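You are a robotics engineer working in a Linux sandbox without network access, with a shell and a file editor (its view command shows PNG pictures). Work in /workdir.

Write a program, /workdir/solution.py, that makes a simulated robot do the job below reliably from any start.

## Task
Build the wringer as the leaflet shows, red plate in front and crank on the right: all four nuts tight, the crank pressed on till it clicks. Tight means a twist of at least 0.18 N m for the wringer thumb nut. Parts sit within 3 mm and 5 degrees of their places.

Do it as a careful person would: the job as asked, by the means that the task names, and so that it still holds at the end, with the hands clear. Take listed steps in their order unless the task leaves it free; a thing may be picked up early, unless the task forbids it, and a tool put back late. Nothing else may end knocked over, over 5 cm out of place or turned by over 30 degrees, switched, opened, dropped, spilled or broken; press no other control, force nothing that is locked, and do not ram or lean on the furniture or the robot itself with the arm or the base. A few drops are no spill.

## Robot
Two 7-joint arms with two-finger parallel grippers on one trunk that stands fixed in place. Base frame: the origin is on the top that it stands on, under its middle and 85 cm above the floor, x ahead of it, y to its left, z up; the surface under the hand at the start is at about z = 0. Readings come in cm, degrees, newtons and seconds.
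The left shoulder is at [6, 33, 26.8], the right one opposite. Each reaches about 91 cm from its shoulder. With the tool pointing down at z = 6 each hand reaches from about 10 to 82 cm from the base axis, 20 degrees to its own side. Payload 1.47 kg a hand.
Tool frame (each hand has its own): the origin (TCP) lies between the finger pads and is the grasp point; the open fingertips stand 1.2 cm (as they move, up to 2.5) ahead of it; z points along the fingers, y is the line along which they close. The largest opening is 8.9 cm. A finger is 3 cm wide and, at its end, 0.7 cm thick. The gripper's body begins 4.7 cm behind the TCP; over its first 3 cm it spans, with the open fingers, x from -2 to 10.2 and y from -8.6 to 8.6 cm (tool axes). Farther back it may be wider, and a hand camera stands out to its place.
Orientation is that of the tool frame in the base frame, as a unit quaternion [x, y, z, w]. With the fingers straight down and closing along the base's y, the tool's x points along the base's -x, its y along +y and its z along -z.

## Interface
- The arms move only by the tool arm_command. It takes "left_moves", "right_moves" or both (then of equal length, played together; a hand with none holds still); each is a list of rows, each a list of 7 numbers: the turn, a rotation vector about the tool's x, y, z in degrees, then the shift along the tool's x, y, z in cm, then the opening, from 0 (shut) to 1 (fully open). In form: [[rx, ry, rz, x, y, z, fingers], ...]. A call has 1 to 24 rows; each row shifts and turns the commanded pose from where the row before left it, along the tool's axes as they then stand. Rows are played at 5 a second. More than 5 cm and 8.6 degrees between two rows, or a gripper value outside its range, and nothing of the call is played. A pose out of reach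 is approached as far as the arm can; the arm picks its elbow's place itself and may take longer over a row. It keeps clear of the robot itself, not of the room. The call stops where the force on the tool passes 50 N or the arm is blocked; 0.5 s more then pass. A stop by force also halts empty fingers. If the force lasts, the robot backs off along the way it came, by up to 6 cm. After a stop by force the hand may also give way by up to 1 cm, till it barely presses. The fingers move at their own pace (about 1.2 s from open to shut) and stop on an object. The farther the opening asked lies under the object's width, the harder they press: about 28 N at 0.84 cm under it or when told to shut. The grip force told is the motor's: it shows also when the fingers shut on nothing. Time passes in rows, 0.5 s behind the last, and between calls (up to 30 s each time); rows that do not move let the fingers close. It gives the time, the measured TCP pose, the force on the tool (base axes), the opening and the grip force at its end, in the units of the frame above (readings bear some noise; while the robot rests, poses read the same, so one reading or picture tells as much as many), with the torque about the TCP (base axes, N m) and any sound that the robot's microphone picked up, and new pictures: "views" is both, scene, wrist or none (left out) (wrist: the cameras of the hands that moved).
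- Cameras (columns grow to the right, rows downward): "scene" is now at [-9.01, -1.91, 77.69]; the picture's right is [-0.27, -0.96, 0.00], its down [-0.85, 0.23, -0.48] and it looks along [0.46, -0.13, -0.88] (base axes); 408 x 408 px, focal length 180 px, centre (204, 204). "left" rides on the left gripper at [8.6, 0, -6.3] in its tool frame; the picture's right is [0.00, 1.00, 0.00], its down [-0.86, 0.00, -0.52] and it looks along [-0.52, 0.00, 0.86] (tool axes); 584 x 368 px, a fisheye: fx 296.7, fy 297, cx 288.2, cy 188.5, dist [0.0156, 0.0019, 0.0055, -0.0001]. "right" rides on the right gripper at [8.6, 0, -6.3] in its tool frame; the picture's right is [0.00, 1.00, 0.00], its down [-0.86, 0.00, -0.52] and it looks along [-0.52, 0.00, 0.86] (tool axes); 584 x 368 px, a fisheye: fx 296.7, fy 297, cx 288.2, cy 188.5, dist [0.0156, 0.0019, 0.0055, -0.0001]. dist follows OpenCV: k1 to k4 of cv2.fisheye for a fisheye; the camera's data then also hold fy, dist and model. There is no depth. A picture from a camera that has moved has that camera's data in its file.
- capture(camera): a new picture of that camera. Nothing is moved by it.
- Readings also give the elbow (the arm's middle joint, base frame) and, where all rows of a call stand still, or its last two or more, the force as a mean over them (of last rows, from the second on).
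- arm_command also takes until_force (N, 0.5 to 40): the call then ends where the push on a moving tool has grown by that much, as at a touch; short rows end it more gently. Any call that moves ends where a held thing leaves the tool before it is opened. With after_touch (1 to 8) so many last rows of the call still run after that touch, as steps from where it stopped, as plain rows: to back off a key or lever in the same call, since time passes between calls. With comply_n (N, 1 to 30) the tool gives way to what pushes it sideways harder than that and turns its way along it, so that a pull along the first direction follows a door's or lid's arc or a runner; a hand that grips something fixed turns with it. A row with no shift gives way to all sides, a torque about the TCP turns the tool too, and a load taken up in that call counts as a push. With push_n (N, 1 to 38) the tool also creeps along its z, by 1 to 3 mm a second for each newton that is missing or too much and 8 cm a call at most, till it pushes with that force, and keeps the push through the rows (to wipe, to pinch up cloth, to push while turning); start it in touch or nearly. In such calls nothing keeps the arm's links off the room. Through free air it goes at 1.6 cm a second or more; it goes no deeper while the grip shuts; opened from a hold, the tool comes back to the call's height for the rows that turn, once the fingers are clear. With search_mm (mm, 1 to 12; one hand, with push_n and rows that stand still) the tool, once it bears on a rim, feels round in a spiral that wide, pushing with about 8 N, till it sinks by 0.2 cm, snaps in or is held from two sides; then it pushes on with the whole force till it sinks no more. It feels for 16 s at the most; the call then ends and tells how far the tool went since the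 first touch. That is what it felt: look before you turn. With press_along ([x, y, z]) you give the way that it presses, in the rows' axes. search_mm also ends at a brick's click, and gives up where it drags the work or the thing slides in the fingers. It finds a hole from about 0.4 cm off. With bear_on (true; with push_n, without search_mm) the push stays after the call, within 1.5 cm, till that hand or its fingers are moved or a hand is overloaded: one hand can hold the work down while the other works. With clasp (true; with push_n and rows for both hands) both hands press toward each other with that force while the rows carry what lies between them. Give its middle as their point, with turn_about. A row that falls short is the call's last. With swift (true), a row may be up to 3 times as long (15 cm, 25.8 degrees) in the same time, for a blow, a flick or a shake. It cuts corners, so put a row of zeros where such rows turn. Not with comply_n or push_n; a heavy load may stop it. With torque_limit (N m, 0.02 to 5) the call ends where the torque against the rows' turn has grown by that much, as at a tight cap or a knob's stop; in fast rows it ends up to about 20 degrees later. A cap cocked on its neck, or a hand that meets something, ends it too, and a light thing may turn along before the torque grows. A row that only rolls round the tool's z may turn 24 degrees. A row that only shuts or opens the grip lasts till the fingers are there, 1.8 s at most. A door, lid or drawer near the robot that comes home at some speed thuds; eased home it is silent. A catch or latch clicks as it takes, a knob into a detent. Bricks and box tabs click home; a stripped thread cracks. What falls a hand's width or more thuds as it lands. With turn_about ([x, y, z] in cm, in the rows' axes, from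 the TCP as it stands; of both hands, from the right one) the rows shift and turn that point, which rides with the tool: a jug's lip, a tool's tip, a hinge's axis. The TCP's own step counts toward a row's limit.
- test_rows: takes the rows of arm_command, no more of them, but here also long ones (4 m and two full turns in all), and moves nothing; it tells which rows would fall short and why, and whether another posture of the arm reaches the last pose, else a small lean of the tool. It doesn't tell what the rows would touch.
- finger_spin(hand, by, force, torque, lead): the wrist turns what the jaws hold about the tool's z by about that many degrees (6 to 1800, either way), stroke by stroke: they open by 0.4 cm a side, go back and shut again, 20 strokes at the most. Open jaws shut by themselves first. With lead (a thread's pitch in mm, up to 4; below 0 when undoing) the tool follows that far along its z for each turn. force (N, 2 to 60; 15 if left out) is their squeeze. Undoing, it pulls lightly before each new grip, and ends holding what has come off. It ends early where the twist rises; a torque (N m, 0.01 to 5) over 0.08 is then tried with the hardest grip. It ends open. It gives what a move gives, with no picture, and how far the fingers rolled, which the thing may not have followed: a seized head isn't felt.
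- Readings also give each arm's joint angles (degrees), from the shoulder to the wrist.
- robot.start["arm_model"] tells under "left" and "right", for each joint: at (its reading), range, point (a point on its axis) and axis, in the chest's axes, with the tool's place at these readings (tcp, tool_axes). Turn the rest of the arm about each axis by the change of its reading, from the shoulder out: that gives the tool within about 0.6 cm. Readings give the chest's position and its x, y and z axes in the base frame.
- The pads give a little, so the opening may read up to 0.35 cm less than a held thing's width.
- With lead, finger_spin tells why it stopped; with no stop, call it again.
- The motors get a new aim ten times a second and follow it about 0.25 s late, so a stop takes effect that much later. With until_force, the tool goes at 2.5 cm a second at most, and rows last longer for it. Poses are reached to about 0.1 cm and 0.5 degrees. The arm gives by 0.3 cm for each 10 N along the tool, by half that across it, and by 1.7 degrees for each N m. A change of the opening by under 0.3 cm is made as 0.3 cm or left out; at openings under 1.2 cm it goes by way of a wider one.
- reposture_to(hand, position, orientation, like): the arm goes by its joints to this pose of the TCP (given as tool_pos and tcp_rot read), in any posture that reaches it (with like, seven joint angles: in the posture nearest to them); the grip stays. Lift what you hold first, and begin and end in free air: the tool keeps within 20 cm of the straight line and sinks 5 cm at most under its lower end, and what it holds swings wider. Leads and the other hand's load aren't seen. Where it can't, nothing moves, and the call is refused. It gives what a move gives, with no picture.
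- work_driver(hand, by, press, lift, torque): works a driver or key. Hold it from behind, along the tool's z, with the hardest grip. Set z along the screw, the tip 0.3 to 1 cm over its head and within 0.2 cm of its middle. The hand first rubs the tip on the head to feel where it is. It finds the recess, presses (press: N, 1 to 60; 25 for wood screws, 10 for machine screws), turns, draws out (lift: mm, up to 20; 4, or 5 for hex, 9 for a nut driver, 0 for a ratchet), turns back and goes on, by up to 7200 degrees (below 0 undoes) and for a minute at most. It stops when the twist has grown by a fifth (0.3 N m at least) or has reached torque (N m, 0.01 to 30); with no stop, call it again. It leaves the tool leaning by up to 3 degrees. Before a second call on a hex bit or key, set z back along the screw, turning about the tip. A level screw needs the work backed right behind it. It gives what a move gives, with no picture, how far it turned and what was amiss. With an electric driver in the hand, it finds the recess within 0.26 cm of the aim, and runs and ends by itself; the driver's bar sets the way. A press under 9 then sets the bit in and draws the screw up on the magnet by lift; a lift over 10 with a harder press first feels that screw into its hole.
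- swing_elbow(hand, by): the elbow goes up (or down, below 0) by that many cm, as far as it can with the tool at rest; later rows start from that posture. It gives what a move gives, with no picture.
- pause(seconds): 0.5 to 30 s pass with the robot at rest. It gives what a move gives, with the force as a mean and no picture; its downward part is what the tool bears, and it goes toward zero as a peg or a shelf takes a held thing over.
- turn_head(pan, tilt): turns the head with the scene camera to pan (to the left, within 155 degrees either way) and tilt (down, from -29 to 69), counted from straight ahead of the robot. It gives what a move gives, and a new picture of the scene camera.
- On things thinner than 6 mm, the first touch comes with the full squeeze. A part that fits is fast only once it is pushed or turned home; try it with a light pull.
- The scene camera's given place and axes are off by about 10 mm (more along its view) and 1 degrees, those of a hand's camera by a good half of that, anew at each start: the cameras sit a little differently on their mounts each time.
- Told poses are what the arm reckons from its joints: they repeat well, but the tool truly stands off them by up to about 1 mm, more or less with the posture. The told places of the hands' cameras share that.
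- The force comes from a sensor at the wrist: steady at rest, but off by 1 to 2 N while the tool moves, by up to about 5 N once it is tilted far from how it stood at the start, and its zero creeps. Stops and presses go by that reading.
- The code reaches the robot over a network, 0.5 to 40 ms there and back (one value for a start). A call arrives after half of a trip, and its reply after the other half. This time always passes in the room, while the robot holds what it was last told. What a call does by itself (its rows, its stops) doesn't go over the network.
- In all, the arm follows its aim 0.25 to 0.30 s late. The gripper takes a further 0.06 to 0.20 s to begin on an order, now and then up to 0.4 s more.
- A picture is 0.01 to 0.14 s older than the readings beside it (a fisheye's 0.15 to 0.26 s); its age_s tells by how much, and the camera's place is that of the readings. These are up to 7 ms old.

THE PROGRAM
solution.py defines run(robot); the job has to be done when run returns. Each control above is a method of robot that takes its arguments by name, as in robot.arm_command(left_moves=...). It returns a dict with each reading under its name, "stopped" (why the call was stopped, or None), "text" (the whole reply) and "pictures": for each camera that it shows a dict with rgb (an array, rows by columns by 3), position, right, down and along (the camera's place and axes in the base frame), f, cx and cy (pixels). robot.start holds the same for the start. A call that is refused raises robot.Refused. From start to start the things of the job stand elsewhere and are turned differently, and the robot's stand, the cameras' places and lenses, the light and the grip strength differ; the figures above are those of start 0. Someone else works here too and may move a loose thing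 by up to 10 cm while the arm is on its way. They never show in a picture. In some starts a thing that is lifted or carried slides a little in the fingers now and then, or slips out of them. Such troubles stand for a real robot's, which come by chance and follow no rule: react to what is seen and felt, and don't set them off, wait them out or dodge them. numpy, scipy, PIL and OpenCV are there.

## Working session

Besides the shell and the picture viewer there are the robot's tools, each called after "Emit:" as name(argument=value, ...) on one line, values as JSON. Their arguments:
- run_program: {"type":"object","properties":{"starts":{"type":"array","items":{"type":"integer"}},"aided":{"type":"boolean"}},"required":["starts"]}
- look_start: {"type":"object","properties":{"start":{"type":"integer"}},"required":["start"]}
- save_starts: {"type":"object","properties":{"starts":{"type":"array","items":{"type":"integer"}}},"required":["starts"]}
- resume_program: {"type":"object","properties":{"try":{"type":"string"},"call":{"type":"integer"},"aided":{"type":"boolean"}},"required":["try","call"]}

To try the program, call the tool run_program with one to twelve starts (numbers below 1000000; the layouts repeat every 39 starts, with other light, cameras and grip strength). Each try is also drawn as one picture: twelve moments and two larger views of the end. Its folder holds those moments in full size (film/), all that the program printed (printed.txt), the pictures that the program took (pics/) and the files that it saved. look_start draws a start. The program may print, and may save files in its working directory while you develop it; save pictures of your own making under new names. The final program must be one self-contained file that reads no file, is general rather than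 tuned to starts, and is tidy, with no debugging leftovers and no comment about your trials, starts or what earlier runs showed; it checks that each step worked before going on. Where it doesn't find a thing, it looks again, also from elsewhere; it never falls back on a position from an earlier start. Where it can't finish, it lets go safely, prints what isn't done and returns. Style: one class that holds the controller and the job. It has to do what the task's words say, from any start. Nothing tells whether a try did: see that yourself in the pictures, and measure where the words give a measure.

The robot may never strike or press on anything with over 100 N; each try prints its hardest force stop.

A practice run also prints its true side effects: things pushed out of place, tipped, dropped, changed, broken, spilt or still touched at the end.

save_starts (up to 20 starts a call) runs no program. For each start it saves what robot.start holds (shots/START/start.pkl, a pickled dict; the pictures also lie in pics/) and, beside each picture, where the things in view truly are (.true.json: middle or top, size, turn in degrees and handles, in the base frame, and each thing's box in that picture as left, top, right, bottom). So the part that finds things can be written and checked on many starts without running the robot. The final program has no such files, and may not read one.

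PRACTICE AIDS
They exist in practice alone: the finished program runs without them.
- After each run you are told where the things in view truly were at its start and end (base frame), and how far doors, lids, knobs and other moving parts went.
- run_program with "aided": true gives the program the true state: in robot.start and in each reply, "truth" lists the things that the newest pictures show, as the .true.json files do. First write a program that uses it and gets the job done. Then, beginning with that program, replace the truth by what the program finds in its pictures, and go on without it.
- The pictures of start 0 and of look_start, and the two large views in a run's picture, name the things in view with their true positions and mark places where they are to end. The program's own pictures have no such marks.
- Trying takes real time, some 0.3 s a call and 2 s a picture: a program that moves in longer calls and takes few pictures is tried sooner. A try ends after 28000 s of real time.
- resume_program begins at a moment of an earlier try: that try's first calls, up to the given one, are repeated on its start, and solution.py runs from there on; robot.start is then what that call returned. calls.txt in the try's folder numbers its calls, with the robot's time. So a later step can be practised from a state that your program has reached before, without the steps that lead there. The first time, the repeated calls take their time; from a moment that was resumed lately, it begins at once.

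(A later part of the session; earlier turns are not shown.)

View /workdir/runs/010_start12/film.png

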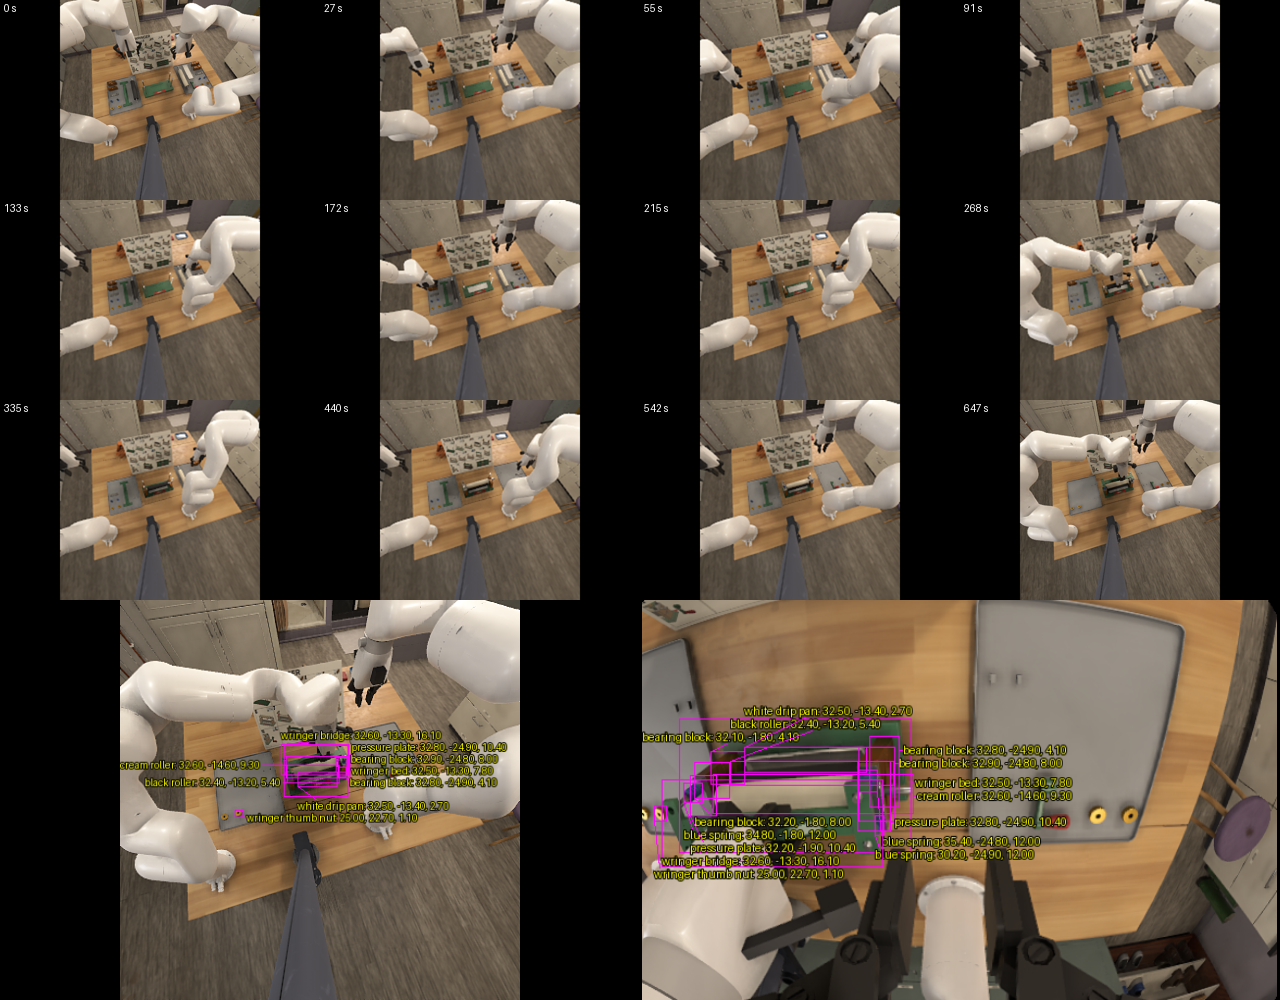

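```bash
cd /workdir && ls && ls src && wc -l src/*.py && cat src/a_head.py src/a_init.py
```

```text
ba1.py
base.py
col.py
d_left.npy
d_right.npy
dbg.py
dev.py
e1.py
e2.py
e3.py
e4.py
geo.py
m1.py
m2.py
meas.py
mk.py
pics
runs
shots
show.py
solution.py
src
start0
sv.py
t1.py
t2.py
t3.py
t4.py
t5.py
t6.py
tab.py
v
x1.py
x2.py
a_head.py
a_init.py
b_vision.py
c_search.py
d_motion.py
e_job.py
  144 src/a_head.py
   19 src/a_init.py
  255 src/b_vision.py
  111 src/c_search.py
  157 src/d_motion.py
  137 src/e_job.py
  823 total
"""Builds the table wringer with two arms. Lengths are in cm, angles in degrees, forces in N."""
from functools import cache
from types import SimpleNamespace

import cv2
import numpy as np
from scipy.ndimage import gaussian_filter1d, maximum_filter
from scipy.optimize import least_squares
from scipy.spatial.transform import Rotation

X, Y, Z = np.eye(3)
HANDS = ("left", "right")
SIDE = {"left": 1, "right": -1}
OTHER = {"left": "right", "right": "left"}


def frame(at=(0, 0, 0), x=0, y=0, z=0):
    """A pose: turned about x, then y, then z, and put at a point."""
    pose = np.eye(4)
    pose[:3, :3] = Rotation.from_euler("xyz", [x, y, z], degrees=True).as_matrix()
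    pose[:3, 3] = at
    return pose


def tool_at(at, yaw, lean=0):
    """A tool pose with the fingers down. At yaw 180 the camera is on the far side; a lean lifts it."""
    return frame(at, y=180 + lean, z=yaw)


def inverse(pose):
    return np.linalg.inv(pose)


def shifted(pose, by):
    return frame(by) @ pose


def carried(pose, points):
    return np.asarray(points, float) @ pose[:3, :3].T + pose[:3, 3]


def turn(rotvec):
    return Rotation.from_rotvec(rotvec, degrees=True).as_matrix()


def rotvec_of(pose):
    return Rotation.from_matrix(pose[:3, :3]).as_rotvec(degrees=True)


def yaw_of(pose):
    """How far a pose's y axis is turned about the vertical, from -30 to 330."""
    return (np.degrees(np.arctan2(-pose[0, 1], pose[1, 1])) + 30) % 360 - 30


def apart(a, b):
    """The level distance between two poses."""
    return np.linalg.norm(a[:2, 3] - b[:2, 3])


def ramp(value, low, high):
    return np.clip((value - low) / (high - low), 0, 1)


def box(at, size, tint=None):
    """A solid of a shape. Only solids with a tint are looked for in pictures."""
    return SimpleNamespace(round=False, pose=frame(at), half=np.array(size) / 2, tint=tint)


def rod(at, radius, length, tint=None, along_y=False, taper=0.0):
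    return SimpleNamespace(round=True, pose=frame(at, x=90 * along_y), tint=tint, taper=taper,
                           half=np.array([radius, radius, length / 2]))


def shape(solids, holes=(), bore=0.455, rest=np.eye(4)):
    """Solids, the holes in their top, and the pose in which they lie on a floor."""
    return SimpleNamespace(solids=solids, holes=np.array(holes, float).reshape(-1, 3), bore=bore, rest=rest)


def roller(tint, drive):
    solids = [rod((0, 0, 0), 1.89, 18.7, tint, True), rod((0, 0, 0), 0.82, 20.72, "metal", True),
              rod((0, -drive / 2, 0), 0.44, 25.55 + drive, "metal", True)]
    collar = [rod((0, -13.65, 0), 0.77, 0.5, "metal", True)]
    return shape(solids + collar * (drive > 0), rest=frame((0, 0, 2.11)))


# Every part is described as it sits in the finished wringer: x to the back, y to the left, z up.
POST_X, POST_Y, POST_TOP = 2.6, 11.5, 15.6
POSTS = [(x, y) for x in (-POST_X, POST_X) for y in (-POST_Y, POST_Y)]
SHAPES = {
    "bed": shape([box((0, 0, 1.03), (10.94, 26.94, 1.86), "green"), box((-4.45, 0, 2), (1.42, 11.05, 0.08), "red")]
                 + [rod((x, y, 7.95), 0.4, 11.9) for x, y in POSTS]
                 + [rod((x, y, 14.7), 0.4, 1.56, "metal") for x, y in POSTS]
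                 + [rod((x, y, 15.62), 0.3, 0.02, "metal") for x, y in POSTS]),
    "pan": shape([box((0, 0, 1.1), (5.62, 18.02, 0.1), "white"), box((0, 0, 0.5), (5.3, 17.7, 1.0))]),
    "block": shape([box((0, 0, 1.96), (7.55, 1.97, 3.92), "copper")], [(-2.6, 0, 3.92), (2.6, 0, 3.92)]),
    "black roller": roller("black", 0),
    "cream roller": roller("cream", 2.7),
    "plate": shape([box((0, 0, 0.5), (7.55, 2, 1), "steel")], [(-2.6, 0, 1), (2.6, 0, 1)]),
    "spring": shape([rod((0, 0, 1.15), 0.79, 1.97, "blue")], [(0, 0, 2.14)], 0.47),
    "bridge": shape([box((0, y, 0.4), (7.55, 2.15, 0.8), "green") for y in (-POST_Y, POST_Y)]
                    + [box((0, 0, 0.38), (2.75, 21, 0.76), "green"), box((0, 0, 1.5), (1.35, 8.9, 1.76), "green")],
                    [(x, y, 0.8) for x, y in POSTS]),
    "nut": shape([rod((0, 0, 0.99), 1.3, 0.83, "brass"), rod((0, 0, 0.3), 0.7, 0.6)], [(0, 0, 1.41)], 0.38),
    "crank": shape([rod((0, -1.03, 0), 1.05, 2.06, "green", True), box((0, -0.38, -3), (1.22, 0.76, 4.4), "green"),
                    rod((0, -0.38, -5.9), 1.0, 0.76, "green", True),
                    rod((0, -2.87, -5.9), 0.88, 4.2, "red", True, 0.2)], rest=frame((0, 0, 1.12), y=90)),
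    "hole": shape([], [(0, 0, 0)]),
    "nut hole": shape([], [(0, 0, 0)], 0.38),
}
TRAY_FLOOR = 0.4
SCATTER = np.r_[np.zeros((1, 6)), np.random.default_rng(0).normal(size=(2999, 6))]

WIDEST = 8.88
CAMERA = np.array([8.6, 0, -6.3])
SAFE_HEIGHT = 24.0
SURVEY = [(180, 15, 36), (135, 0, 28), (90, 0, 28), (90, 22, 23), (180, -15, 28), (180, 15, 23),
          (225, 0, 26), (270, 15, 24), (270, 0, 29)]
NEAREST, FARTHEST = 13.0, 62.0
HOME = np.array([40.0, 33.0, 32.0])
HOME_JOINTS = [0, -32, 0, 135, 0, 66, 0]


def grip(width, spare, tip, along=0.0, lean=0.0):
    """How a part is held: its width there, the extra opening, and where the fingertips are on it."""
    return SimpleNamespace(width=width, spare=spare, tip=tip, along=along, lean=lean)


GRIPS = {
    "pan": grip(5.6, 1.2, 0.55),
    "block": grip(7.6, 1.0, 2.5),
    "black roller": grip(3.8, 1.2, -1.3),
    "cream roller": grip(3.8, 1.2, -1.3),
    "plate": grip(7.6, 0.8, 0.2),
    "spring": grip(1.65, 1.2, 0.5),
    "bridge": grip(2.8, 1.2, 0.2, 3.0),
    "nut": grip(2.66, 1.2, 0.35),
    "crank": grip(2.1, 1.2, -0.7),
}
STEPS = ([("pan", (0, 0, 2.0))]
         + [("block", (0, y, 2.0)) for y in (POST_Y, -POST_Y)] + [("black roller", (0, 0, 5.4))]
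         + [("block", (0, y, 5.9)) for y in (POST_Y, -POST_Y)] + [("cream roller", (0, 0, 9.3))]
         + [("plate", (0, y, 9.8)) for y in (POST_Y, -POST_Y)]
         + [("spring", (x, y, 10.8)) for x, y in POSTS] + [("bridge", (0, 0, 13.0))]
         + [("nut", (x, y, 13.8)) for x, y in POSTS] + [("crank", (0, -13.9, 9.3))])


class Unfinished(Exception):
    """A step could not be done."""


class WringerBuilder:
    """The controller and the job."""

    def __init__(self, robot):
        self.robot = robot
        self.readings = dict(robot.start)
        self.opening = {hand: min(1.0, self.gap(hand) / WIDEST) for hand in HANDS}
        self.mount = {hand: np.zeros(7) for hand in HANDS}
        self.balance = {}
        self.bed = None
        self.loose = []
        self.built = []
```

```bash
cd /workdir && cat src/b_vision.py src/c_search.py
```

```text
    # ---------------------------------------------------------------- pictures

    def make_view(self, hand, picture, tool, gap):
        told = frame(picture["position"])
        axes = np.array([picture["right"], picture["down"], picture["along"]], float).T
        told[:3, :3] = Rotation.from_matrix(axes).as_matrix()
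        view = SimpleNamespace(
            hand=hand, told=told, tool=tool, fingers=self.finger_solids(tool, gap), tints={},
            focal=np.array([picture["f"], picture["fy"]]), centre=np.array([picture["cx"], picture["cy"]]),
            lens=np.array(picture["dist"]), raw=np.asarray(picture["rgb"], np.float32))
        if hand not in self.balance:
            self.balance[hand] = self.grey_balance(view.raw)
        view.image = view.raw * self.balance[hand]
        view.size = np.array(view.raw.shape[1::-1])
        self.mount_view(view, self.mount[hand])
        return view

    @staticmethod
    def mount_view(view, mount):
        """Corrects the told camera pose by a turn and a shift on its mount and a lift."""
        view.axes = view.told[:3, :3] @ turn(mount[:3])
        view.eye = carried(view.told, mount[3:6]) + mount[6] * Z

    @staticmethod
    def grey_balance(image):
        """Channel gains that make the commonest dull colour beside the wood (the tray) grey."""
        rgb = cv2.blur(image, (7, 7)).reshape(-1, 3) + 5
        rgb = rgb[(rgb.min(1) > 50) & (rgb.max(1) < 240)]
        chroma = np.log(rgb[:, :2] / rgb[:, 1:])

        def commonest(values):
            counts, us, vs = np.histogram2d(*values.T, bins=80, range=[[-0.8, 0.8]] * 2)
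            i, j = np.unravel_index(cv2.GaussianBlur(counts, (0, 0), 1).argmax(), counts.shape)
            return np.array([us[i], vs[j]]) + 0.01

        first = commonest(chroma)
        apart = np.abs(chroma - first).sum(1) > 0.3
        second = commonest(chroma[apart & (chroma[:, 0] > -0.2)])
        a, b = min(first, second, key=lambda c: np.abs(c).sum())
        gains = np.exp([-a, 0, b])
        return (gains / gains.mean()).astype(np.float32)

    @staticmethod
    def project(view, points):
        q = (np.asarray(points, float) - view.eye) @ view.axes
        off = np.hypot(q[..., 0], q[..., 1]) + 1e-12
        angle = np.arctan2(off, q[..., 2])
        bent = angle * np.polyval([*view.lens[::-1], 1], angle ** 2)
        return q[..., :2] * (bent / off)[..., None] * view.focal + view.centre

    @staticmethod
    def in_picture(view, pixels, margin=3):
        return ((pixels >= margin) & (pixels <= view.size - 1 - margin)).all(-1)

    @staticmethod
    def sample(image, pixels):
        pixels = pixels.astype(np.float32)
        return cv2.remap(image, pixels[..., 0], pixels[..., 1], cv2.INTER_LINEAR, borderMode=cv2.BORDER_REPLICATE)

    @staticmethod
    def tint_map(view, tint):
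        """How much each pixel looks like a material, from 0 to 1."""
        if tint not in view.tints:
            rgb = cv2.GaussianBlur(view.image, (0, 0), 1.0) + 5
            a, b = np.log(rgb[..., 0] / rgb[..., 1]), np.log(rgb[..., 1] / rgb[..., 2])
            level = rgb.mean(2)
            light = np.log(level / np.median(level[view.size[1] // 4:, view.size[0] // 4:-view.size[0] // 4]))
            dull = ramp(np.abs(a) + np.abs(b), 0.4, 0.25)
            glare = ramp(view.raw.max(2), 235, 252)
            view.tints[tint] = {
                "green": lambda: ramp(a, -0.08, -0.2) * ramp(b, -0.1, 0.02),
                "blue": lambda: ramp(b, -0.15, -0.3),
                "red": lambda: ramp(a - b, 0.15, 0.35) * ramp(a, 0.25, 0.4),
                "copper": lambda: np.maximum(ramp(a, 0.2, 0.33) * ramp(b, 0.25, 0.4), glare * ramp(b, 0.15, 0.3)),
                "brass": lambda: np.maximum(ramp(b - a, 0.25, 0.4) * ramp(a, -0.1, 0), glare),
                "steel": lambda: np.maximum(dull, glare),
                "black": lambda: dull * ramp(light, -0.15, -0.8),
                "white": lambda: dull * ramp(light, 0.1, 0.35),
                "cream": lambda: dull * ramp(light, 0.1, 0.35),
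            }[tint]().astype(np.float32)
        return view.tints[tint]

    # ---------------------------------------------------------------- shapes in pictures

    @staticmethod
    def tip_reach(gap):
        """How far the fingertips stand ahead of the TCP at this opening."""
        return 2.53 - 0.024 * (gap - 1.7) ** 2

    def finger_solids(self, tool, gap):
        tip = self.tip_reach(gap)
        pieces = ((3.0, 0.7, 0.0, 1.2), (3.0, 1.4, 1.2, 3.6), (2.8, 2.6, 3.6, 4.8), (2.0, 4.2, 4.8, 8.0))
        return [(tool, box((0, side * (gap + thick) / 2, tip - (near + far) / 2), (width, thick, far - near)))
                for side in (-1, 1) for width, thick, near, far in pieces]

    @staticmethod
    def solids_of(things):
        return [(thing.pose, solid) for thing in things for solid in SHAPES[thing.name].solids]

    @staticmethod
    def hidden(eye, points, solids, grow):
        """Which of the points lie behind or within the solids, each grown by a margin."""
        out = np.zeros(len(points), bool)
        for pose, solid in solids:
            local = inverse(pose @ solid.pose)
            start, half = carried(local, eye), np.maximum(solid.half + grow, 1e-3)
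            way = carried(local, points) - start
            way[np.abs(way) < 1e-9] = 1e-9
            ends = np.stack([(-half - start) / way, (half - start) / way])
            enter, leave = ends.min(0), ends.max(0)
            if solid.round:
                square = (way[:, :2] ** 2).sum(1)
                middle = -(way[:, :2] @ start[:2]) / square
                room = middle ** 2 - (start[:2] @ start[:2] - half[0] ** 2) / square
                chord = np.where(room > 0, np.sqrt(np.abs(room)), -1e9)
                enter[:, 0], leave[:, 0] = middle - chord, middle + chord
            out |= np.maximum(enter.max(1), 0) < np.minimum(leave.min(1), 1)
        return out

    @staticmethod
    def outline(name, eye, step):
        """Points along a shape's edges as seen from the eye (its own frame), their directions, and
        a label: the number of the solid, or -1 on a hole's rim."""
        points, tangents, labels = [], [], []

        def line(pose, a, b, label):
            count = max(2, int(np.linalg.norm(b - a) / step))
            points.append(carried(pose, a + np.outer((np.arange(count) + 0.5) / count, b - a)))
            tangents.append(np.tile(pose[:3, :3] @ (b - a) / np.linalg.norm(b - a), (count, 1)))
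            labels.append(np.full(count, label))

        def ring(pose, height, radius, label):
            angle = np.linspace(0, 2 * np.pi, max(16, int(7 * radius / step)), endpoint=False)
            spokes = np.outer(np.cos(angle), X) + np.outer(np.sin(angle), Y)
            points.append(carried(pose, radius * spokes + height * Z))
            tangents.append(np.cross(Z, spokes) @ pose[:3, :3].T)
            labels.append(np.full(len(angle), label))

        part = SHAPES[name]
        for label, solid in enumerate(part.solids):
            half = solid.half
            if solid.tint and solid.round:
                seen_from = carried(inverse(solid.pose), eye)
                graze = np.arccos(min(1, half[0] / np.hypot(*seen_from[:2])))
                low, high = half[0] - solid.taper, half[0] + solid.taper
                for angle in np.arctan2(seen_from[1], seen_from[0]) + np.array([-graze, graze]):
                    spoke = np.cos(angle) * X + np.sin(angle) * Y
                    line(solid.pose, low * spoke - half[2] * Z, high * spoke + half[2] * Z, label)
                ring(solid.pose, -half[2], low, label)
                ring(solid.pose, half[2], high, label)
            elif solid.tint:
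                for axis in np.flatnonzero(half > 0.2):
                    for u, v in ((-1, -1), (-1, 1), (1, -1), (1, 1)):
                        corner = half * np.roll([1, u, v], axis)
                        line(solid.pose, corner * np.roll([-1, 1, 1], axis), corner, label)
        for hole in part.holes:
            ring(frame(hole), 0, part.bore, -1)
        return np.concatenate(points), np.concatenate(tangents), np.concatenate(labels)

    def visible_outline(self, view, name, pose, around):
        eye = carried(inverse(pose), view.eye)
        step = 3.5 * np.linalg.norm(eye) / view.focal[0]
        local, tangents, labels = self.outline(name, eye, step)
        points = carried(pose, local)
        own = [(pose, solid) for solid in SHAPES[name].solids]
        facing = ~self.hidden(view.eye, points, own, -0.03)
        keep = facing & self.in_picture(view, self.project(view, points))
        keep &= ~self.hidden(view.eye, points, view.fingers, 0.12)
        keep &= ~self.hidden(view.eye, points, self.solids_of(around), -0.03)
        return local[keep], tangents[keep], labels[keep], keep.sum() / max(1, facing.sum())

    def edge_profiles(self, view, pixels, along, is_hole, reach):
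        """The contrast across each outline point, at half-pixel offsets. Changes of hue count more
        than changes of light, and a hole's rim has to be dark inside."""
        across = along[:, ::-1] * [-1, 1]
        offsets = np.arange(-reach - 3, reach + 3.1, 0.5)
        grid = pixels[:, None] + offsets[:, None] * across[:, None]
        colours = sum(self.sample(view.image, grid + s * along[:, None]) for s in (-1.1, 0, 1.1)) / 3
        slope = gaussian_filter1d(colours, 1.6, axis=1, order=1) * 2
        base = gaussian_filter1d(colours, 3, axis=1) + 10
        base /= np.linalg.norm(base, axis=2, keepdims=True)
        light = (slope * base).sum(2)
        hue = (slope ** 2).sum(2) - light ** 2
        contrast = np.where(is_hole[:, None], np.maximum(light, 0), np.sqrt(light ** 2 + 4 * np.abs(hue)))
        contrast /= np.linalg.norm(colours, axis=2).mean(1, keepdims=True) + 40
        left, middle, right = contrast[:, 4:-6], contrast[:, 5:-5], contrast[:, 6:-4]
        peak = (middle >= left) & (middle > right)
        where = offsets[5:-5] + 0.25 * (right - left) / np.maximum(2 * middle - left - right, 1e-9) * peak
        return where, middle * peak

    def fit(self, view, name, start, spread, around=(), axes=np.eye(3), pivot=None):
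        """Moves a shape from a start pose till its outline lies on the picture's edges. The spread
        tells how far it may shift along and turn about the given axes."""
        pivot = start[:3, 3] if pivot is None else pivot
        spread = np.array(spread, float)

        def moved(change):
            pose = start.copy()
            spin = turn(axes @ change[3:])
            pose[:3, :3] = spin @ start[:3, :3]
            pose[:3, 3] = pivot + spin @ (start[:3, 3] - pivot) + axes @ change[:3]
            return pose

        change = np.zeros(6)
        found = SimpleNamespace(name=name, pose=start, change=change, edges=0.0, holes=0.0, tint=0.0, seen=0.0)
        for scatter in (1.0, 0.5, 0, 0):
            pose = moved(change)
            local, tangents, labels, share = self.visible_outline(view, name, pose, around)
            if len(local) < 8:
                return found
            pixels = self.project(view, carried(pose, local))
            along = self.project(view, carried(pose, local + 0.01 * tangents)) - pixels
            along /= np.linalg.norm(along, axis=1, keepdims=True) + 1e-12
            across = along[:, ::-1] * [-1, 1]
            slopes = np.stack([((self.project(view, carried(moved(change + 0.01 * e), local)) - pixels)
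                                * across).sum(1) / 0.01 for e in np.eye(6)], 1)
            trials = SCATTER[:1 + int(scatter * 2999)] * spread * scatter
            offsets = trials @ slopes.T
            reach = min(np.ceil(np.percentile(np.abs(offsets), 98)), 25) + 3
            where, strength = self.edge_profiles(view, pixels, along, labels < 0, reach)
            rows, worth = np.arange(len(local)), np.where(labels < 0, 4, 1)
            support = gaussian_filter1d(np.sqrt(ramp(strength, 0.012, 0.15)), 2.5, axis=1, mode="constant") * 6
            columns = np.clip(np.round(2 * offsets).astype(int) + where.shape[1] // 2, 0, where.shape[1] - 1)
            step = trials[(support[rows, columns] @ worth - (((change + trials) / spread) ** 2).sum(1)).argmax()]
            for trust in (1.6, 1.1, 0.8, 0.6, 0.6):
                miss = where - (slopes @ step)[:, None]
                best = (np.sqrt(strength) * np.exp(-0.25 * (miss / trust) ** 2)).argmax(1)
                miss, sharp = miss[rows, best], strength[rows, best]
                weight = ramp(sharp, 0.01, 0.06) * worth / (1 + (miss / trust) ** 2) ** 2
                normal = slopes.T @ (slopes * weight[:, None]) + np.diag(spread ** -2)
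                step = step + np.linalg.solve(normal, slopes.T @ (weight * miss) - (change + step) / spread ** 2)
            change = change + step
        met = (np.abs(miss) < 1.2) * ramp(sharp, 0.012, 0.03)
        groups = 2 * labels + (np.abs(tangents[:, 1]) > 0.9)
        found.pose, found.change, found.seen = moved(change), change, share
        found.edges = np.average(met, weights=(groups[:, None] == groups).sum(1) ** -0.6)
        found.holes = met[labels < 0].mean() if (labels < 0).any() else 0.0
        found.tint = self.tint_share(view, name, found.pose, around)
        found.debug = (pixels, across, miss + 0 * sharp, sharp, labels, local)
        return found

    def tint_share(self, view, name, pose, around):
        """The share of a shape's picture that has the colour it should have (of its worst colour)."""
        spots = np.stack(np.meshgrid(*[np.linspace(-0.65, 0.65, 4)] * 3), -1).reshape(-1, 3)
        values = {}
        for solid in SHAPES[name].solids:
            if solid.tint not in (None, "metal"):
                points = carried(pose @ solid.pose, spots * solid.half)
                pixels = self.project(view, points)
                keep = self.in_picture(view, pixels)
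                keep &= ~self.hidden(view.eye, points, view.fingers + self.solids_of(around), 0.05)
                if keep.any():
                    seen = self.sample(self.tint_map(view, solid.tint), pixels[keep][None])[0]
                    values.setdefault(solid.tint, []).extend(seen)
        return min((np.mean(v) for v in values.values()), default=0.0)

    # ---------------------------------------------------------------- finding things

    def flat_map(self, view, image, centre, height, span, step):
        """A picture laid out flat at a height around a centre, where it is seen, and its points."""
        ticks = np.arange(-span, span + step / 2, step)
        points = np.stack(np.broadcast_arrays(centre[0] + ticks[:, None], centre[1] + ticks, height), -1)
        pixels = self.project(view, points)
        return self.sample(image, pixels), self.in_picture(view, pixels), points

    def dark_spots(self, view, centre, height, span):
        """The points at a height that are darker than all around them, as a hole is."""
        light, seen, points = self.flat_map(view, np.log(view.image.max(2) + 10), centre, height, span, 0.1)
        light = cv2.GaussianBlur(light, (0, 0), 1.2)
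        rim = np.zeros((17, 17), np.uint8)
        cv2.circle(rim, (8, 8), 7, 1)
        depth = (cv2.erode(light, rim) - light) * seen
        peaks = (depth > 0.12) & (depth == maximum_filter(depth, 11))
        return points[peaks][np.argsort(-depth[peaks])][:60]

    def guess_by_holes(self, view, name, centre, span):
        holes = SHAPES[name].holes
        spots = self.dark_spots(view, centre, TRAY_FLOOR + holes[0, 2], span + 3) - holes[0, 2] * Z
        if len(holes) == 1:
            return [frame(spot) for spot in spots]
        return [frame((a + b) / 2, z=np.degrees(np.arctan2(b[1] - a[1], b[0] - a[0])))
                for i, a in enumerate(spots) for b in spots[:i] if abs(np.linalg.norm(a - b) - 2 * POST_X) < 0.45]

    def guess_by_colour(self, view, name, centre, span):
        """The poses at which a shape's plan matches the colours of the picture best."""
        part, step = SHAPES[name], 0.3
        lying = frame(TRAY_FLOOR * Z) @ part.rest
        solids = [s for s in part.solids if s.tint not in (None, "metal")]
        height = (lying @ solids[0].pose)[2, 3]
        size = int((np.abs(carried(lying, self.shape_points(name))[:, :2]).max() + 3) / step)
        ticks = np.arange(-size, size + 1) * step
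        plan = np.stack(np.broadcast_arrays(ticks[:, None], ticks, -1.0), -1).reshape(-1, 3)
        layers = []
        for tint in sorted({s.tint for s in solids}):
            inner, outer = (self.hidden(1e4 * Z, plan, [(lying, s) for s in solids if s.tint == tint], grow)
                            .reshape(len(ticks), -1).astype(np.float32) for grow in (0, 1.2))
            colour, seen, points = self.flat_map(view, self.tint_map(view, tint), centre, height,
                                                 span + size * step, step)
            layers.append((colour * seen, inner / inner.sum() - 0.6 * (outer - inner) / (outer - inner).sum()))
        yaws = np.arange(0, 360, 5.0) if size * step > 5 else np.zeros(1)
        scores = np.array([np.mean([cv2.matchTemplate(colour.astype(np.float32), cv2.warpAffine(
            kernel, cv2.getRotationMatrix2D((size, size), yaw, 1), kernel.shape), cv2.TM_CCORR)
            for colour, kernel in layers], 0) for yaw in yaws])
        best = scores.max(0)
        peaks = np.argwhere((best > 0.25) & (best == maximum_filter(best, 7)))
        guesses = []
        for i, j in sorted(peaks, key=lambda p: -best[tuple(p)])[:8]:
            x, y, _ = points[i + size, j + size]
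            yaw = yaws[scores[:, i, j].argmax()]
            guesses += [frame((x, y, 0), z=yaw + flip) @ lying for flip in (0, 180)[:1 + (name == "cream roller")]]
        return guesses

    def floor_under(self, view, name, pose):
        """The height of what a thing lies on: the grey of a tray around it, or the table's wood."""
        if name == "bed":
            return 0.0
        points = carried(pose, self.shape_points(name))
        outward = points[:, :2] - points[:, :2].mean(0)
        outward /= np.linalg.norm(outward, axis=1, keepdims=True) + 1e-9
        ring = np.c_[points[:, :2] + 1.2 * outward, np.zeros(len(points))]
        open_floor = ~self.hidden(view.eye, ring, [(pose, s) for s in SHAPES[name].solids] + view.fingers, 0.3)
        colour = self.sample(view.image, self.project(view, ring)[None])[0][open_floor] + 5
        wood = np.log(colour[:, 0] / colour[:, 2]) > 0.3
        return 0.0 if wood.sum() > 0.7 * len(wood) else TRAY_FLOOR

    def fit_lying(self, view, name, guess, spread, around=()):
        pose = guess.copy()
        for _ in range(2):
            pose[2, 3] = self.floor_under(view, name, pose) + SHAPES[name].rest[2, 3]
            found = self.fit(view, name, pose, [spread, spread, 0.01, 0.1, 0.1, 2], around)
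            if found.edges < 0.3:
                break
            pose, spread = found.pose.copy(), 0.25
        return found

    @staticmethod
    def convincing(found, seen=0.7, edges=0.68):
        holes = found.holes > 0.5 or found.name not in ("block", "plate", "nut")
        return found.seen >= seen and found.edges > edges and found.tint > 0.4 and holes

    def search(self, view, name, centre, span):
        """All things of a kind that lie within a span of the centre, the clearest first."""
        if name in ("block", "plate", "nut"):
            guesses, spread = self.guess_by_holes(view, name, centre, span), 0.15
        else:
            guesses, spread = self.guess_by_colour(view, name, centre, span), 0.3 if name == "spring" else 0.8
        fits = [self.fit_lying(view, name, pose, spread) for pose in guesses
                if NEAREST < pose[0, 3] < FARTHEST and self.tint_share(view, name, pose, ()) > 0.3]
        things = []
        for found in sorted(filter(self.convincing, fits), key=lambda f: -f.edges):
            if all(apart(found.pose, other.pose) > 1.5 for other in things):
                things.append(found)
        return things

    @staticmethod
    @cache
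    def shape_points(name):
        """Points spread through a shape's solids."""
        points = []
        for solid in SHAPES[name].solids:
            grid = np.stack(np.meshgrid(*[np.linspace(-h, h, 2 + int(h / 0.35)) for h in solid.half]), -1)
            grid = grid.reshape(-1, 3)
            if solid.round:
                grid[:, :2] /= np.maximum(1, np.hypot(*grid[:, :2].T) / solid.half[0])[:, None]
            points.append(carried(solid.pose, grid))
        return np.concatenate(points)
```

```bash
cd /workdir && cat src/d_motion.py src/e_job.py
```

```text
    # ---------------------------------------------------------------- moving

    def tool(self, hand):
        pose = frame(self.readings[f"{hand}_tool_pos"])
        pose[:3, :3] = Rotation.from_quat(self.readings[f"{hand}_tcp_rot"]).as_matrix()
        return pose

    def gap(self, hand):
        return self.readings[f"{hand}_finger_gap"]

    def force(self, hand):
        return np.array(self.readings[f"{hand}_force"])

    def note(self, reply):
        self.readings.update(reply)
        return reply

    def play(self, hand, steps, **options):
        """Plays turns and shifts in the tool's axes. Tells whether they ran to their end."""
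        rows = [[*map(float, step), self.opening[hand]] for step in steps]
        for first in range(0, len(rows), 24):
            if self.note(self.robot.arm_command(**{f"{hand}_moves": rows[first:first + 24]}, **options))["stopped"]:
                return False
        return True

    @staticmethod
    def steps_along(poses, stride):
        """Short steps through the poses. The tool turns about the vertical by way of yaw 180."""
        path = [poses[0]]
        for a, b in zip(poses, poses[1:]):
            yaws = yaw_of(a), yaw_of(b)
            upright = frame(z=-yaws[0]) @ a
            lean = rotvec_of(frame(z=-yaws[1]) @ b @ inverse(upright))
            count = int(max(np.linalg.norm(b[:3, 3] - a[:3, 3]) / stride,
                            (abs(yaws[1] - yaws[0]) + np.linalg.norm(lean)) / 8)) + 1
            for share in np.arange(1, count + 1) / count:
                pose = frame(a[:3, 3] + share * (b[:3, 3] - a[:3, 3]), z=yaws[0] + share * (yaws[1] - yaws[0]))
                pose[:3, :3] = pose[:3, :3] @ turn(share * lean) @ upright[:3, :3]
                path.append(pose)
        return [np.r_[rotvec_of(step), step[:3, 3]] for step in (inverse(a) @ b for a, b in zip(path, path[1:]))]

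    def glide(self, hand, *goals, stride=3.5, **options):
        return self.play(hand, self.steps_along([self.tool(hand), *goals], stride), **options)

    def settle(self, hand, goal, tolerance=0.05):
        """Trims the pose till it reads as the goal."""
        for _ in range(4):
            error = inverse(self.tool(hand)) @ goal
            if np.linalg.norm(error[:3, 3]) < tolerance and np.linalg.norm(rotvec_of(error)) < 7 * tolerance:
                break
            self.glide(hand, goal, stride=1.0)

    def travel(self, hand, goal):
        """Goes to a pose by way of a height that clears the posts."""
        here = self.tool(hand)
        height = max(SAFE_HEIGHT, min(here[2, 3], goal[2, 3]))
        ways = [shifted(pose, (height - pose[2, 3]) * Z) for pose in (here, goal) if pose[2, 3] < height - 0.5]
        self.glide(hand, *ways, goal)
        self.settle(hand, goal, 0.3)

    def go_home(self, hand):
        """Takes an arm to its own side, into a posture with the elbow up."""
        here = self.tool(hand)
        if here[2, 3] < HOME[2] - 2:
            self.glide(hand, shifted(here, (HOME[2] - here[2, 3]) * Z))
        self.note(self.robot.reposture_to(hand=hand, position=list(HOME * [1, SIDE[hand], 1]),
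                                          orientation=[1.0, 0.0, 0.0, 0.0], like=HOME_JOINTS))

    def set_fingers(self, hand, width):
        self.opening[hand] = float(np.clip(width / WIDEST, 0, 1))
        self.play(hand, [np.zeros(6)])

    def see(self, hand):
        self.play(hand, np.zeros((2, 6)), views="wrist")
        return self.make_view(hand, self.readings["pictures"][hand], self.tool(hand), self.gap(hand))

    def look_at(self, hand, point, distance, yaw=180, lean=0):
        """A picture that has a point a little clear of its middle, away from the fingers."""
        pose = tool_at(point, yaw, lean)
        self.travel(hand, pose @ frame(-CAMERA - distance * turn(-26 * Y) @ Z))
        return self.see(hand)

    # ---------------------------------------------------------------- taking stock

    def holes_in(self, view, centre):
        """The holes of the small parts around a centre: their places, pixels and true heights."""
        holes = []
        for name, kind in (("block", "hole"), ("plate", "hole"), ("nut", "nut hole")):
            for thing in self.search(view, name, centre, 22):
                for hole in SHAPES[name].holes:
                    found = self.fit(view, kind, thing.pose @ frame(hole), [0.1, 0.1, 0.001, 0.01, 0.01, 0.01])
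                    if found.holes > 0.7:
                        place = found.pose[:3, 3]
                        holes.append((place, self.project(view, place), TRAY_FLOOR + hole[2]))
        return holes

    def adjust_mount(self, hand, sightings, places, heights):
        """Finds the camera's true mount and the holes' places that agree best with all sightings."""
        def misses(unknown):
            points = unknown[7:].reshape(-1, 3)
            out = [unknown[:7] / [3, 3, 3, 3, 3, 3, 0.2], (points[:, 2] - heights) / 0.05]
            for view, numbers, pixels in sightings:
                self.mount_view(view, unknown[:7])
                out.append((self.project(view, points[numbers]) - pixels).ravel())
            return np.concatenate(out)

        unknown = np.r_[self.mount[hand], np.ravel(places)]
        for scale in (4.0, 0.6):
            unknown = least_squares(misses, unknown, loss="cauchy", f_scale=scale, max_nfev=40).x
        self.mount[hand] = unknown[:7]
        return list(unknown[7:].reshape(-1, 3)), np.median(np.abs(misses(unknown)[7 + len(places):]))

    def calibrate(self, hand):
        """Looks at the parts on a hand's side from several ways to learn how its camera really sits."""
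        centre = np.array([36.0, 33.0 * SIDE[hand], 1.0])
        sightings, places, heights = [], [], []
        for yaw, lean, distance in SURVEY:
            view = self.look_at(hand, centre, distance, yaw, lean)
            numbers, pixels = [], []
            for place, pixel, height in self.holes_in(view, centre):
                away = [np.linalg.norm(place - p) + 10 * abs(height - h) for p, h in zip(places, heights)]
                if min(away, default=np.inf) > 2.4:
                    away.append(0)
                    places.append(place)
                    heights.append(height)
                numbers.append(np.argmin(away))
                pixels.append(pixel)
            if numbers:
                sightings.append((view, np.array(numbers), np.array(pixels)))
                places, miss = self.adjust_mount(hand, sightings, places, heights)
                centre[:2] = np.median(places, 0)[:2] - [2, 3 * SIDE[hand]]
        print(hand, self.mount[hand].round(2), round(miss, 2))
        return [view for view, _, _ in sightings]

    def take_stock(self, views, name, most):
        """The things of a kind that the pictures agree on best."""
        groups = []
        for view in views:
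            centre = view.eye - view.axes[:, 2] * view.eye[2] / view.axes[2, 2]
            for found in self.search(view, name, centre, 26):
                group = next((g for g in groups if apart(g[0].pose, found.pose) < 0.8), None)
                group.append(found) if group else groups.append([found])
        groups.sort(key=lambda group: -sum(found.edges - 0.6 for found in group))
        return [max(group, key=lambda found: found.edges) for group in groups[:most] if len(group) > 1]

    def survey(self):
        for hand in HANDS:
            self.go_home(hand)
        views = [view for hand in HANDS for view in self.calibrate(hand)[::2]]
        for hand in HANDS:
            self.go_home(hand)
        views += [self.look_at("right", (34, -10, 2), 33, yaw, 15) for yaw in (180, 110)]
        self.bed, = self.take_stock(views[-2:], "bed", 1)
        self.go_home("right")
        for name in GRIPS:
            self.loose += self.take_stock(views[:-2], name, sum(part == name for part, _ in STEPS))

    # ---------------------------------------------------------------- picking up

    def assembly(self):
        """The bed and what has been built on it."""
        return [self.bed] + [SimpleNamespace(name=name, pose=self.bed.pose @ seat) for name, seat in self.built]

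    def grip_pose(self, name, yaw):
        """The tool's pose in a part's own frame."""
        hold = GRIPS[name]
        return tool_at((0, 0, hold.tip), yaw, hold.lean) @ frame((hold.along, 0, -self.tip_reach(hold.width)))

    def hand_solids(self, tool, gap):
        body = [box((0, 0, -6.2), (5.8, 10.4, 3)), box((0, 0, -14), (8, 10.4, 12.6)), box((7, 0, -8), (8.2, 2.8, 4)),
                box((0, 0, -5.5), (2.4, 12 + 0.55 * gap, 5))]
        return self.finger_solids(tool, gap) + [(tool, solid) for solid in body]

    def clearance(self, tool, gap, things):
        """How much room the hand has on its way down to a pose, up to 1 cm."""
        points = np.concatenate([carried(thing.pose, self.shape_points(thing.name)) for thing in things])
        points = points[np.linalg.norm(points[:, :2] - tool[:2, 3], axis=1) < 16]
        solids = self.hand_solids(tool, gap)
        return next((room for room in (1.0, 0.6, 0.3, 0.1)
                     if not self.hidden(tool[:3, 3] - 1e4 * Z, points, solids, room).any()), 0.0)

    def choose_grip(self, thing, yaw):
        """The pose of the thing, among those that look alike, and the grip on it that suit best."""
        name, hold = thing.name, GRIPS[thing.name]
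        alike = [frame(z=z) for z in (0, 180)]
        if name in ("spring", "nut"):
            alike = [frame(z=z - yaw_of(thing.pose)) for z in range(0, 360, 15)]
        if "roller" in name:
            alike = [frame(y=y, z=z) for y in (0, -12, 12, -22, 22) for z in (0, 180)[:1 + (name == "black roller")]]
        others = self.assembly() + [other for other in self.loose if other is not thing]

        def cost(choice):
            tool = choice[0] @ choice[1]
            off = abs(yaw_of(tool) - 180)
            room = self.clearance(tool, hold.width + hold.spare, others)
            return off / 90 + 100 * (off > 115) + 8 * (1 + choice[0][2, 2] * -1) - 4 * room + 20 * (room == 0)

        yaws = (yaw, 360 - yaw) if name == "cream roller" else (yaw,)
        return min(((thing.pose @ same, self.grip_pose(name, y)) for same in alike for y in yaws), key=cost)

    def fetch(self, name, side, yaw):
        hold = GRIPS[name]
        thing = max((t for t in self.loose if t.name == name),
                    key=lambda t: 100 * np.sign((t.pose[1, 3] - self.bed.pose[1, 3]) * side) - t.pose[0, 3])
        hand = "left" if thing.pose[1, 3] > self.bed.pose[1, 3] else "right"
        if self.tool(OTHER[hand])[1, 3] * SIDE[OTHER[hand]] < 25:
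            self.go_home(OTHER[hand])
        pose, grip_pose = self.choose_grip(thing, yaw)
        self.opening[hand] = min(1.0, (hold.width + hold.spare) / WIDEST)
        large = name in ("pan", "bridge", "black roller", "cream roller")
        self.travel(hand, shifted(pose @ grip_pose, (14 if large else 7) * Z))
        view = self.see(hand)
        found = self.fit_lying(view, name, thing.pose, 0.3)
        self.say("found", found, found.pose[:3, 3] - thing.pose[:3, 3])
        thing.pose = found.pose
        pose, grip_pose = self.choose_grip(thing, yaw)
        goal = pose @ grip_pose
        self.settle(hand, shifted(goal, (self.tool(hand)[2, 3] - goal[2, 3]) * Z), 0.1)
        self.glide(hand, shifted(goal, 0.6 * Z), stride=0.4, until_force=4)
        self.settle(hand, shifted(goal, 0.6 * Z))
        self.glide(hand, goal, stride=0.15, until_force=4)
        empty = self.force(hand)
        self.set_fingers(hand, 0)
        held = SimpleNamespace(name=name, hand=hand, pose=inverse(self.tool(hand)) @ pose)
        held.pose[1, 3] = 0
        gap = self.gap(hand)
        self.loose = [other for other in self.loose if other is not thing]
        self.glide(hand, shifted(self.tool(hand), 3 * Z), stride=1.0)
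        view = self.see(hand)
        self.say("gripped", None, hand, gap, self.gap(hand), self.force(hand) - empty, self.readings[hand + "_wrist_torque"])
        self.fit_held(view, held)
        return held

    def fit_held(self, view, held):
        found = self.fit(view, held.name, view.tool @ held.pose, [0.15, 0.06, 0.1, 0.3, 1.0, 0.3], (),
                         view.tool[:3, :3], view.tool[:3, 3])
        self.say("in hand", found)
        held.seen = inverse(view.tool) @ found.pose
        return found

    # ---------------------------------------------------------------- putting in place

    def fit_bed(self, view, around=()):
        found = self.fit(view, "bed", self.bed.pose, [0.2, 0.2, 0.03, 0.05, 0.05, 0.6], [*self.assembly()[1:], *around])
        self.say("bed", found)
        self.bed.pose = found.pose

    def aim(self, held, seat, height):
        """Holds the part over its seat and looks at both. Gives the tool's pose for the seated part."""
        goal = self.bed.pose @ seat @ inverse(held.seen)
        self.travel(held.hand, shifted(goal, (height - seat[2, 3]) * Z))
        view = self.see(held.hand)
        self.fit_bed(view, [self.fit_held(view, held)])
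        return self.bed.pose @ seat @ inverse(held.seen)

    def install(self, name, place):
        seat = frame(place)
        side = np.sign(place[1])
        held = self.fetch(name, side, 270 if side > 0 else 90)
        hand = held.hand
        goal = self.aim(held, seat, POST_TOP + 3)
        raised = lambda height: shifted(goal, (height - place[2]) * Z)
        report = lambda what, ok: self.say(what, None, ok, self.tool(hand)[:3, 3] - goal[:3, 3], self.force(hand), self.readings[hand + "_wrist_torque"])
        if len(SHAPES[name].holes):
            self.glide(hand, raised(POST_TOP + 0.5))
            self.settle(hand, raised(POST_TOP + 0.5))
            report("over", True)
            if name == "nut":
                report("touch", self.glide(hand, raised(POST_TOP - 1.0), stride=0.1, until_force=4))
                self.see(hand)
                for _ in range(3):
                    reply = self.note(self.robot.finger_spin(hand=hand, by=1800, force=15, torque=0.25, lead=1.25))
                    print(reply["text"][:400])
                    report("spun", True)
                self.see(hand)
                raise Unfinished("nut")
            ok = self.glide(hand, raised(POST_TOP - 1.0), stride=0.12, until_force=8)
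            report("enter", ok)
            if not ok:
                self.see(hand)
                raise Unfinished(name)
        lowest = max(0.0, POST_TOP - 4.4 - goal[2, 3]) if name == "block" else 0.0
        report("slide", self.glide(hand, shifted(goal, (lowest + 0.5 * (lowest == 0)) * Z), stride=0.45, until_force=10))
        if not lowest:
            if not len(SHAPES[name].holes):
                self.settle(hand, shifted(goal, 0.5 * Z))
            report("seat", self.glide(hand, shifted(goal, -0.4 * Z), stride=0.08, until_force=4))
        self.set_fingers(hand, GRIPS[name].width + GRIPS[name].spare)
        self.glide(hand, shifted(self.tool(hand), (SAFE_HEIGHT - 3 - self.tool(hand)[2, 3]) * Z))
        view = self.see(hand)
        self.fit_bed(view, [SimpleNamespace(name=name, pose=self.bed.pose @ seat)])
        self.say("placed", self.fit(view, name, self.bed.pose @ seat, [0.1, 0.1, 0.2, 1, 1, 1], self.assembly()))
        self.built.append((name, seat))
```

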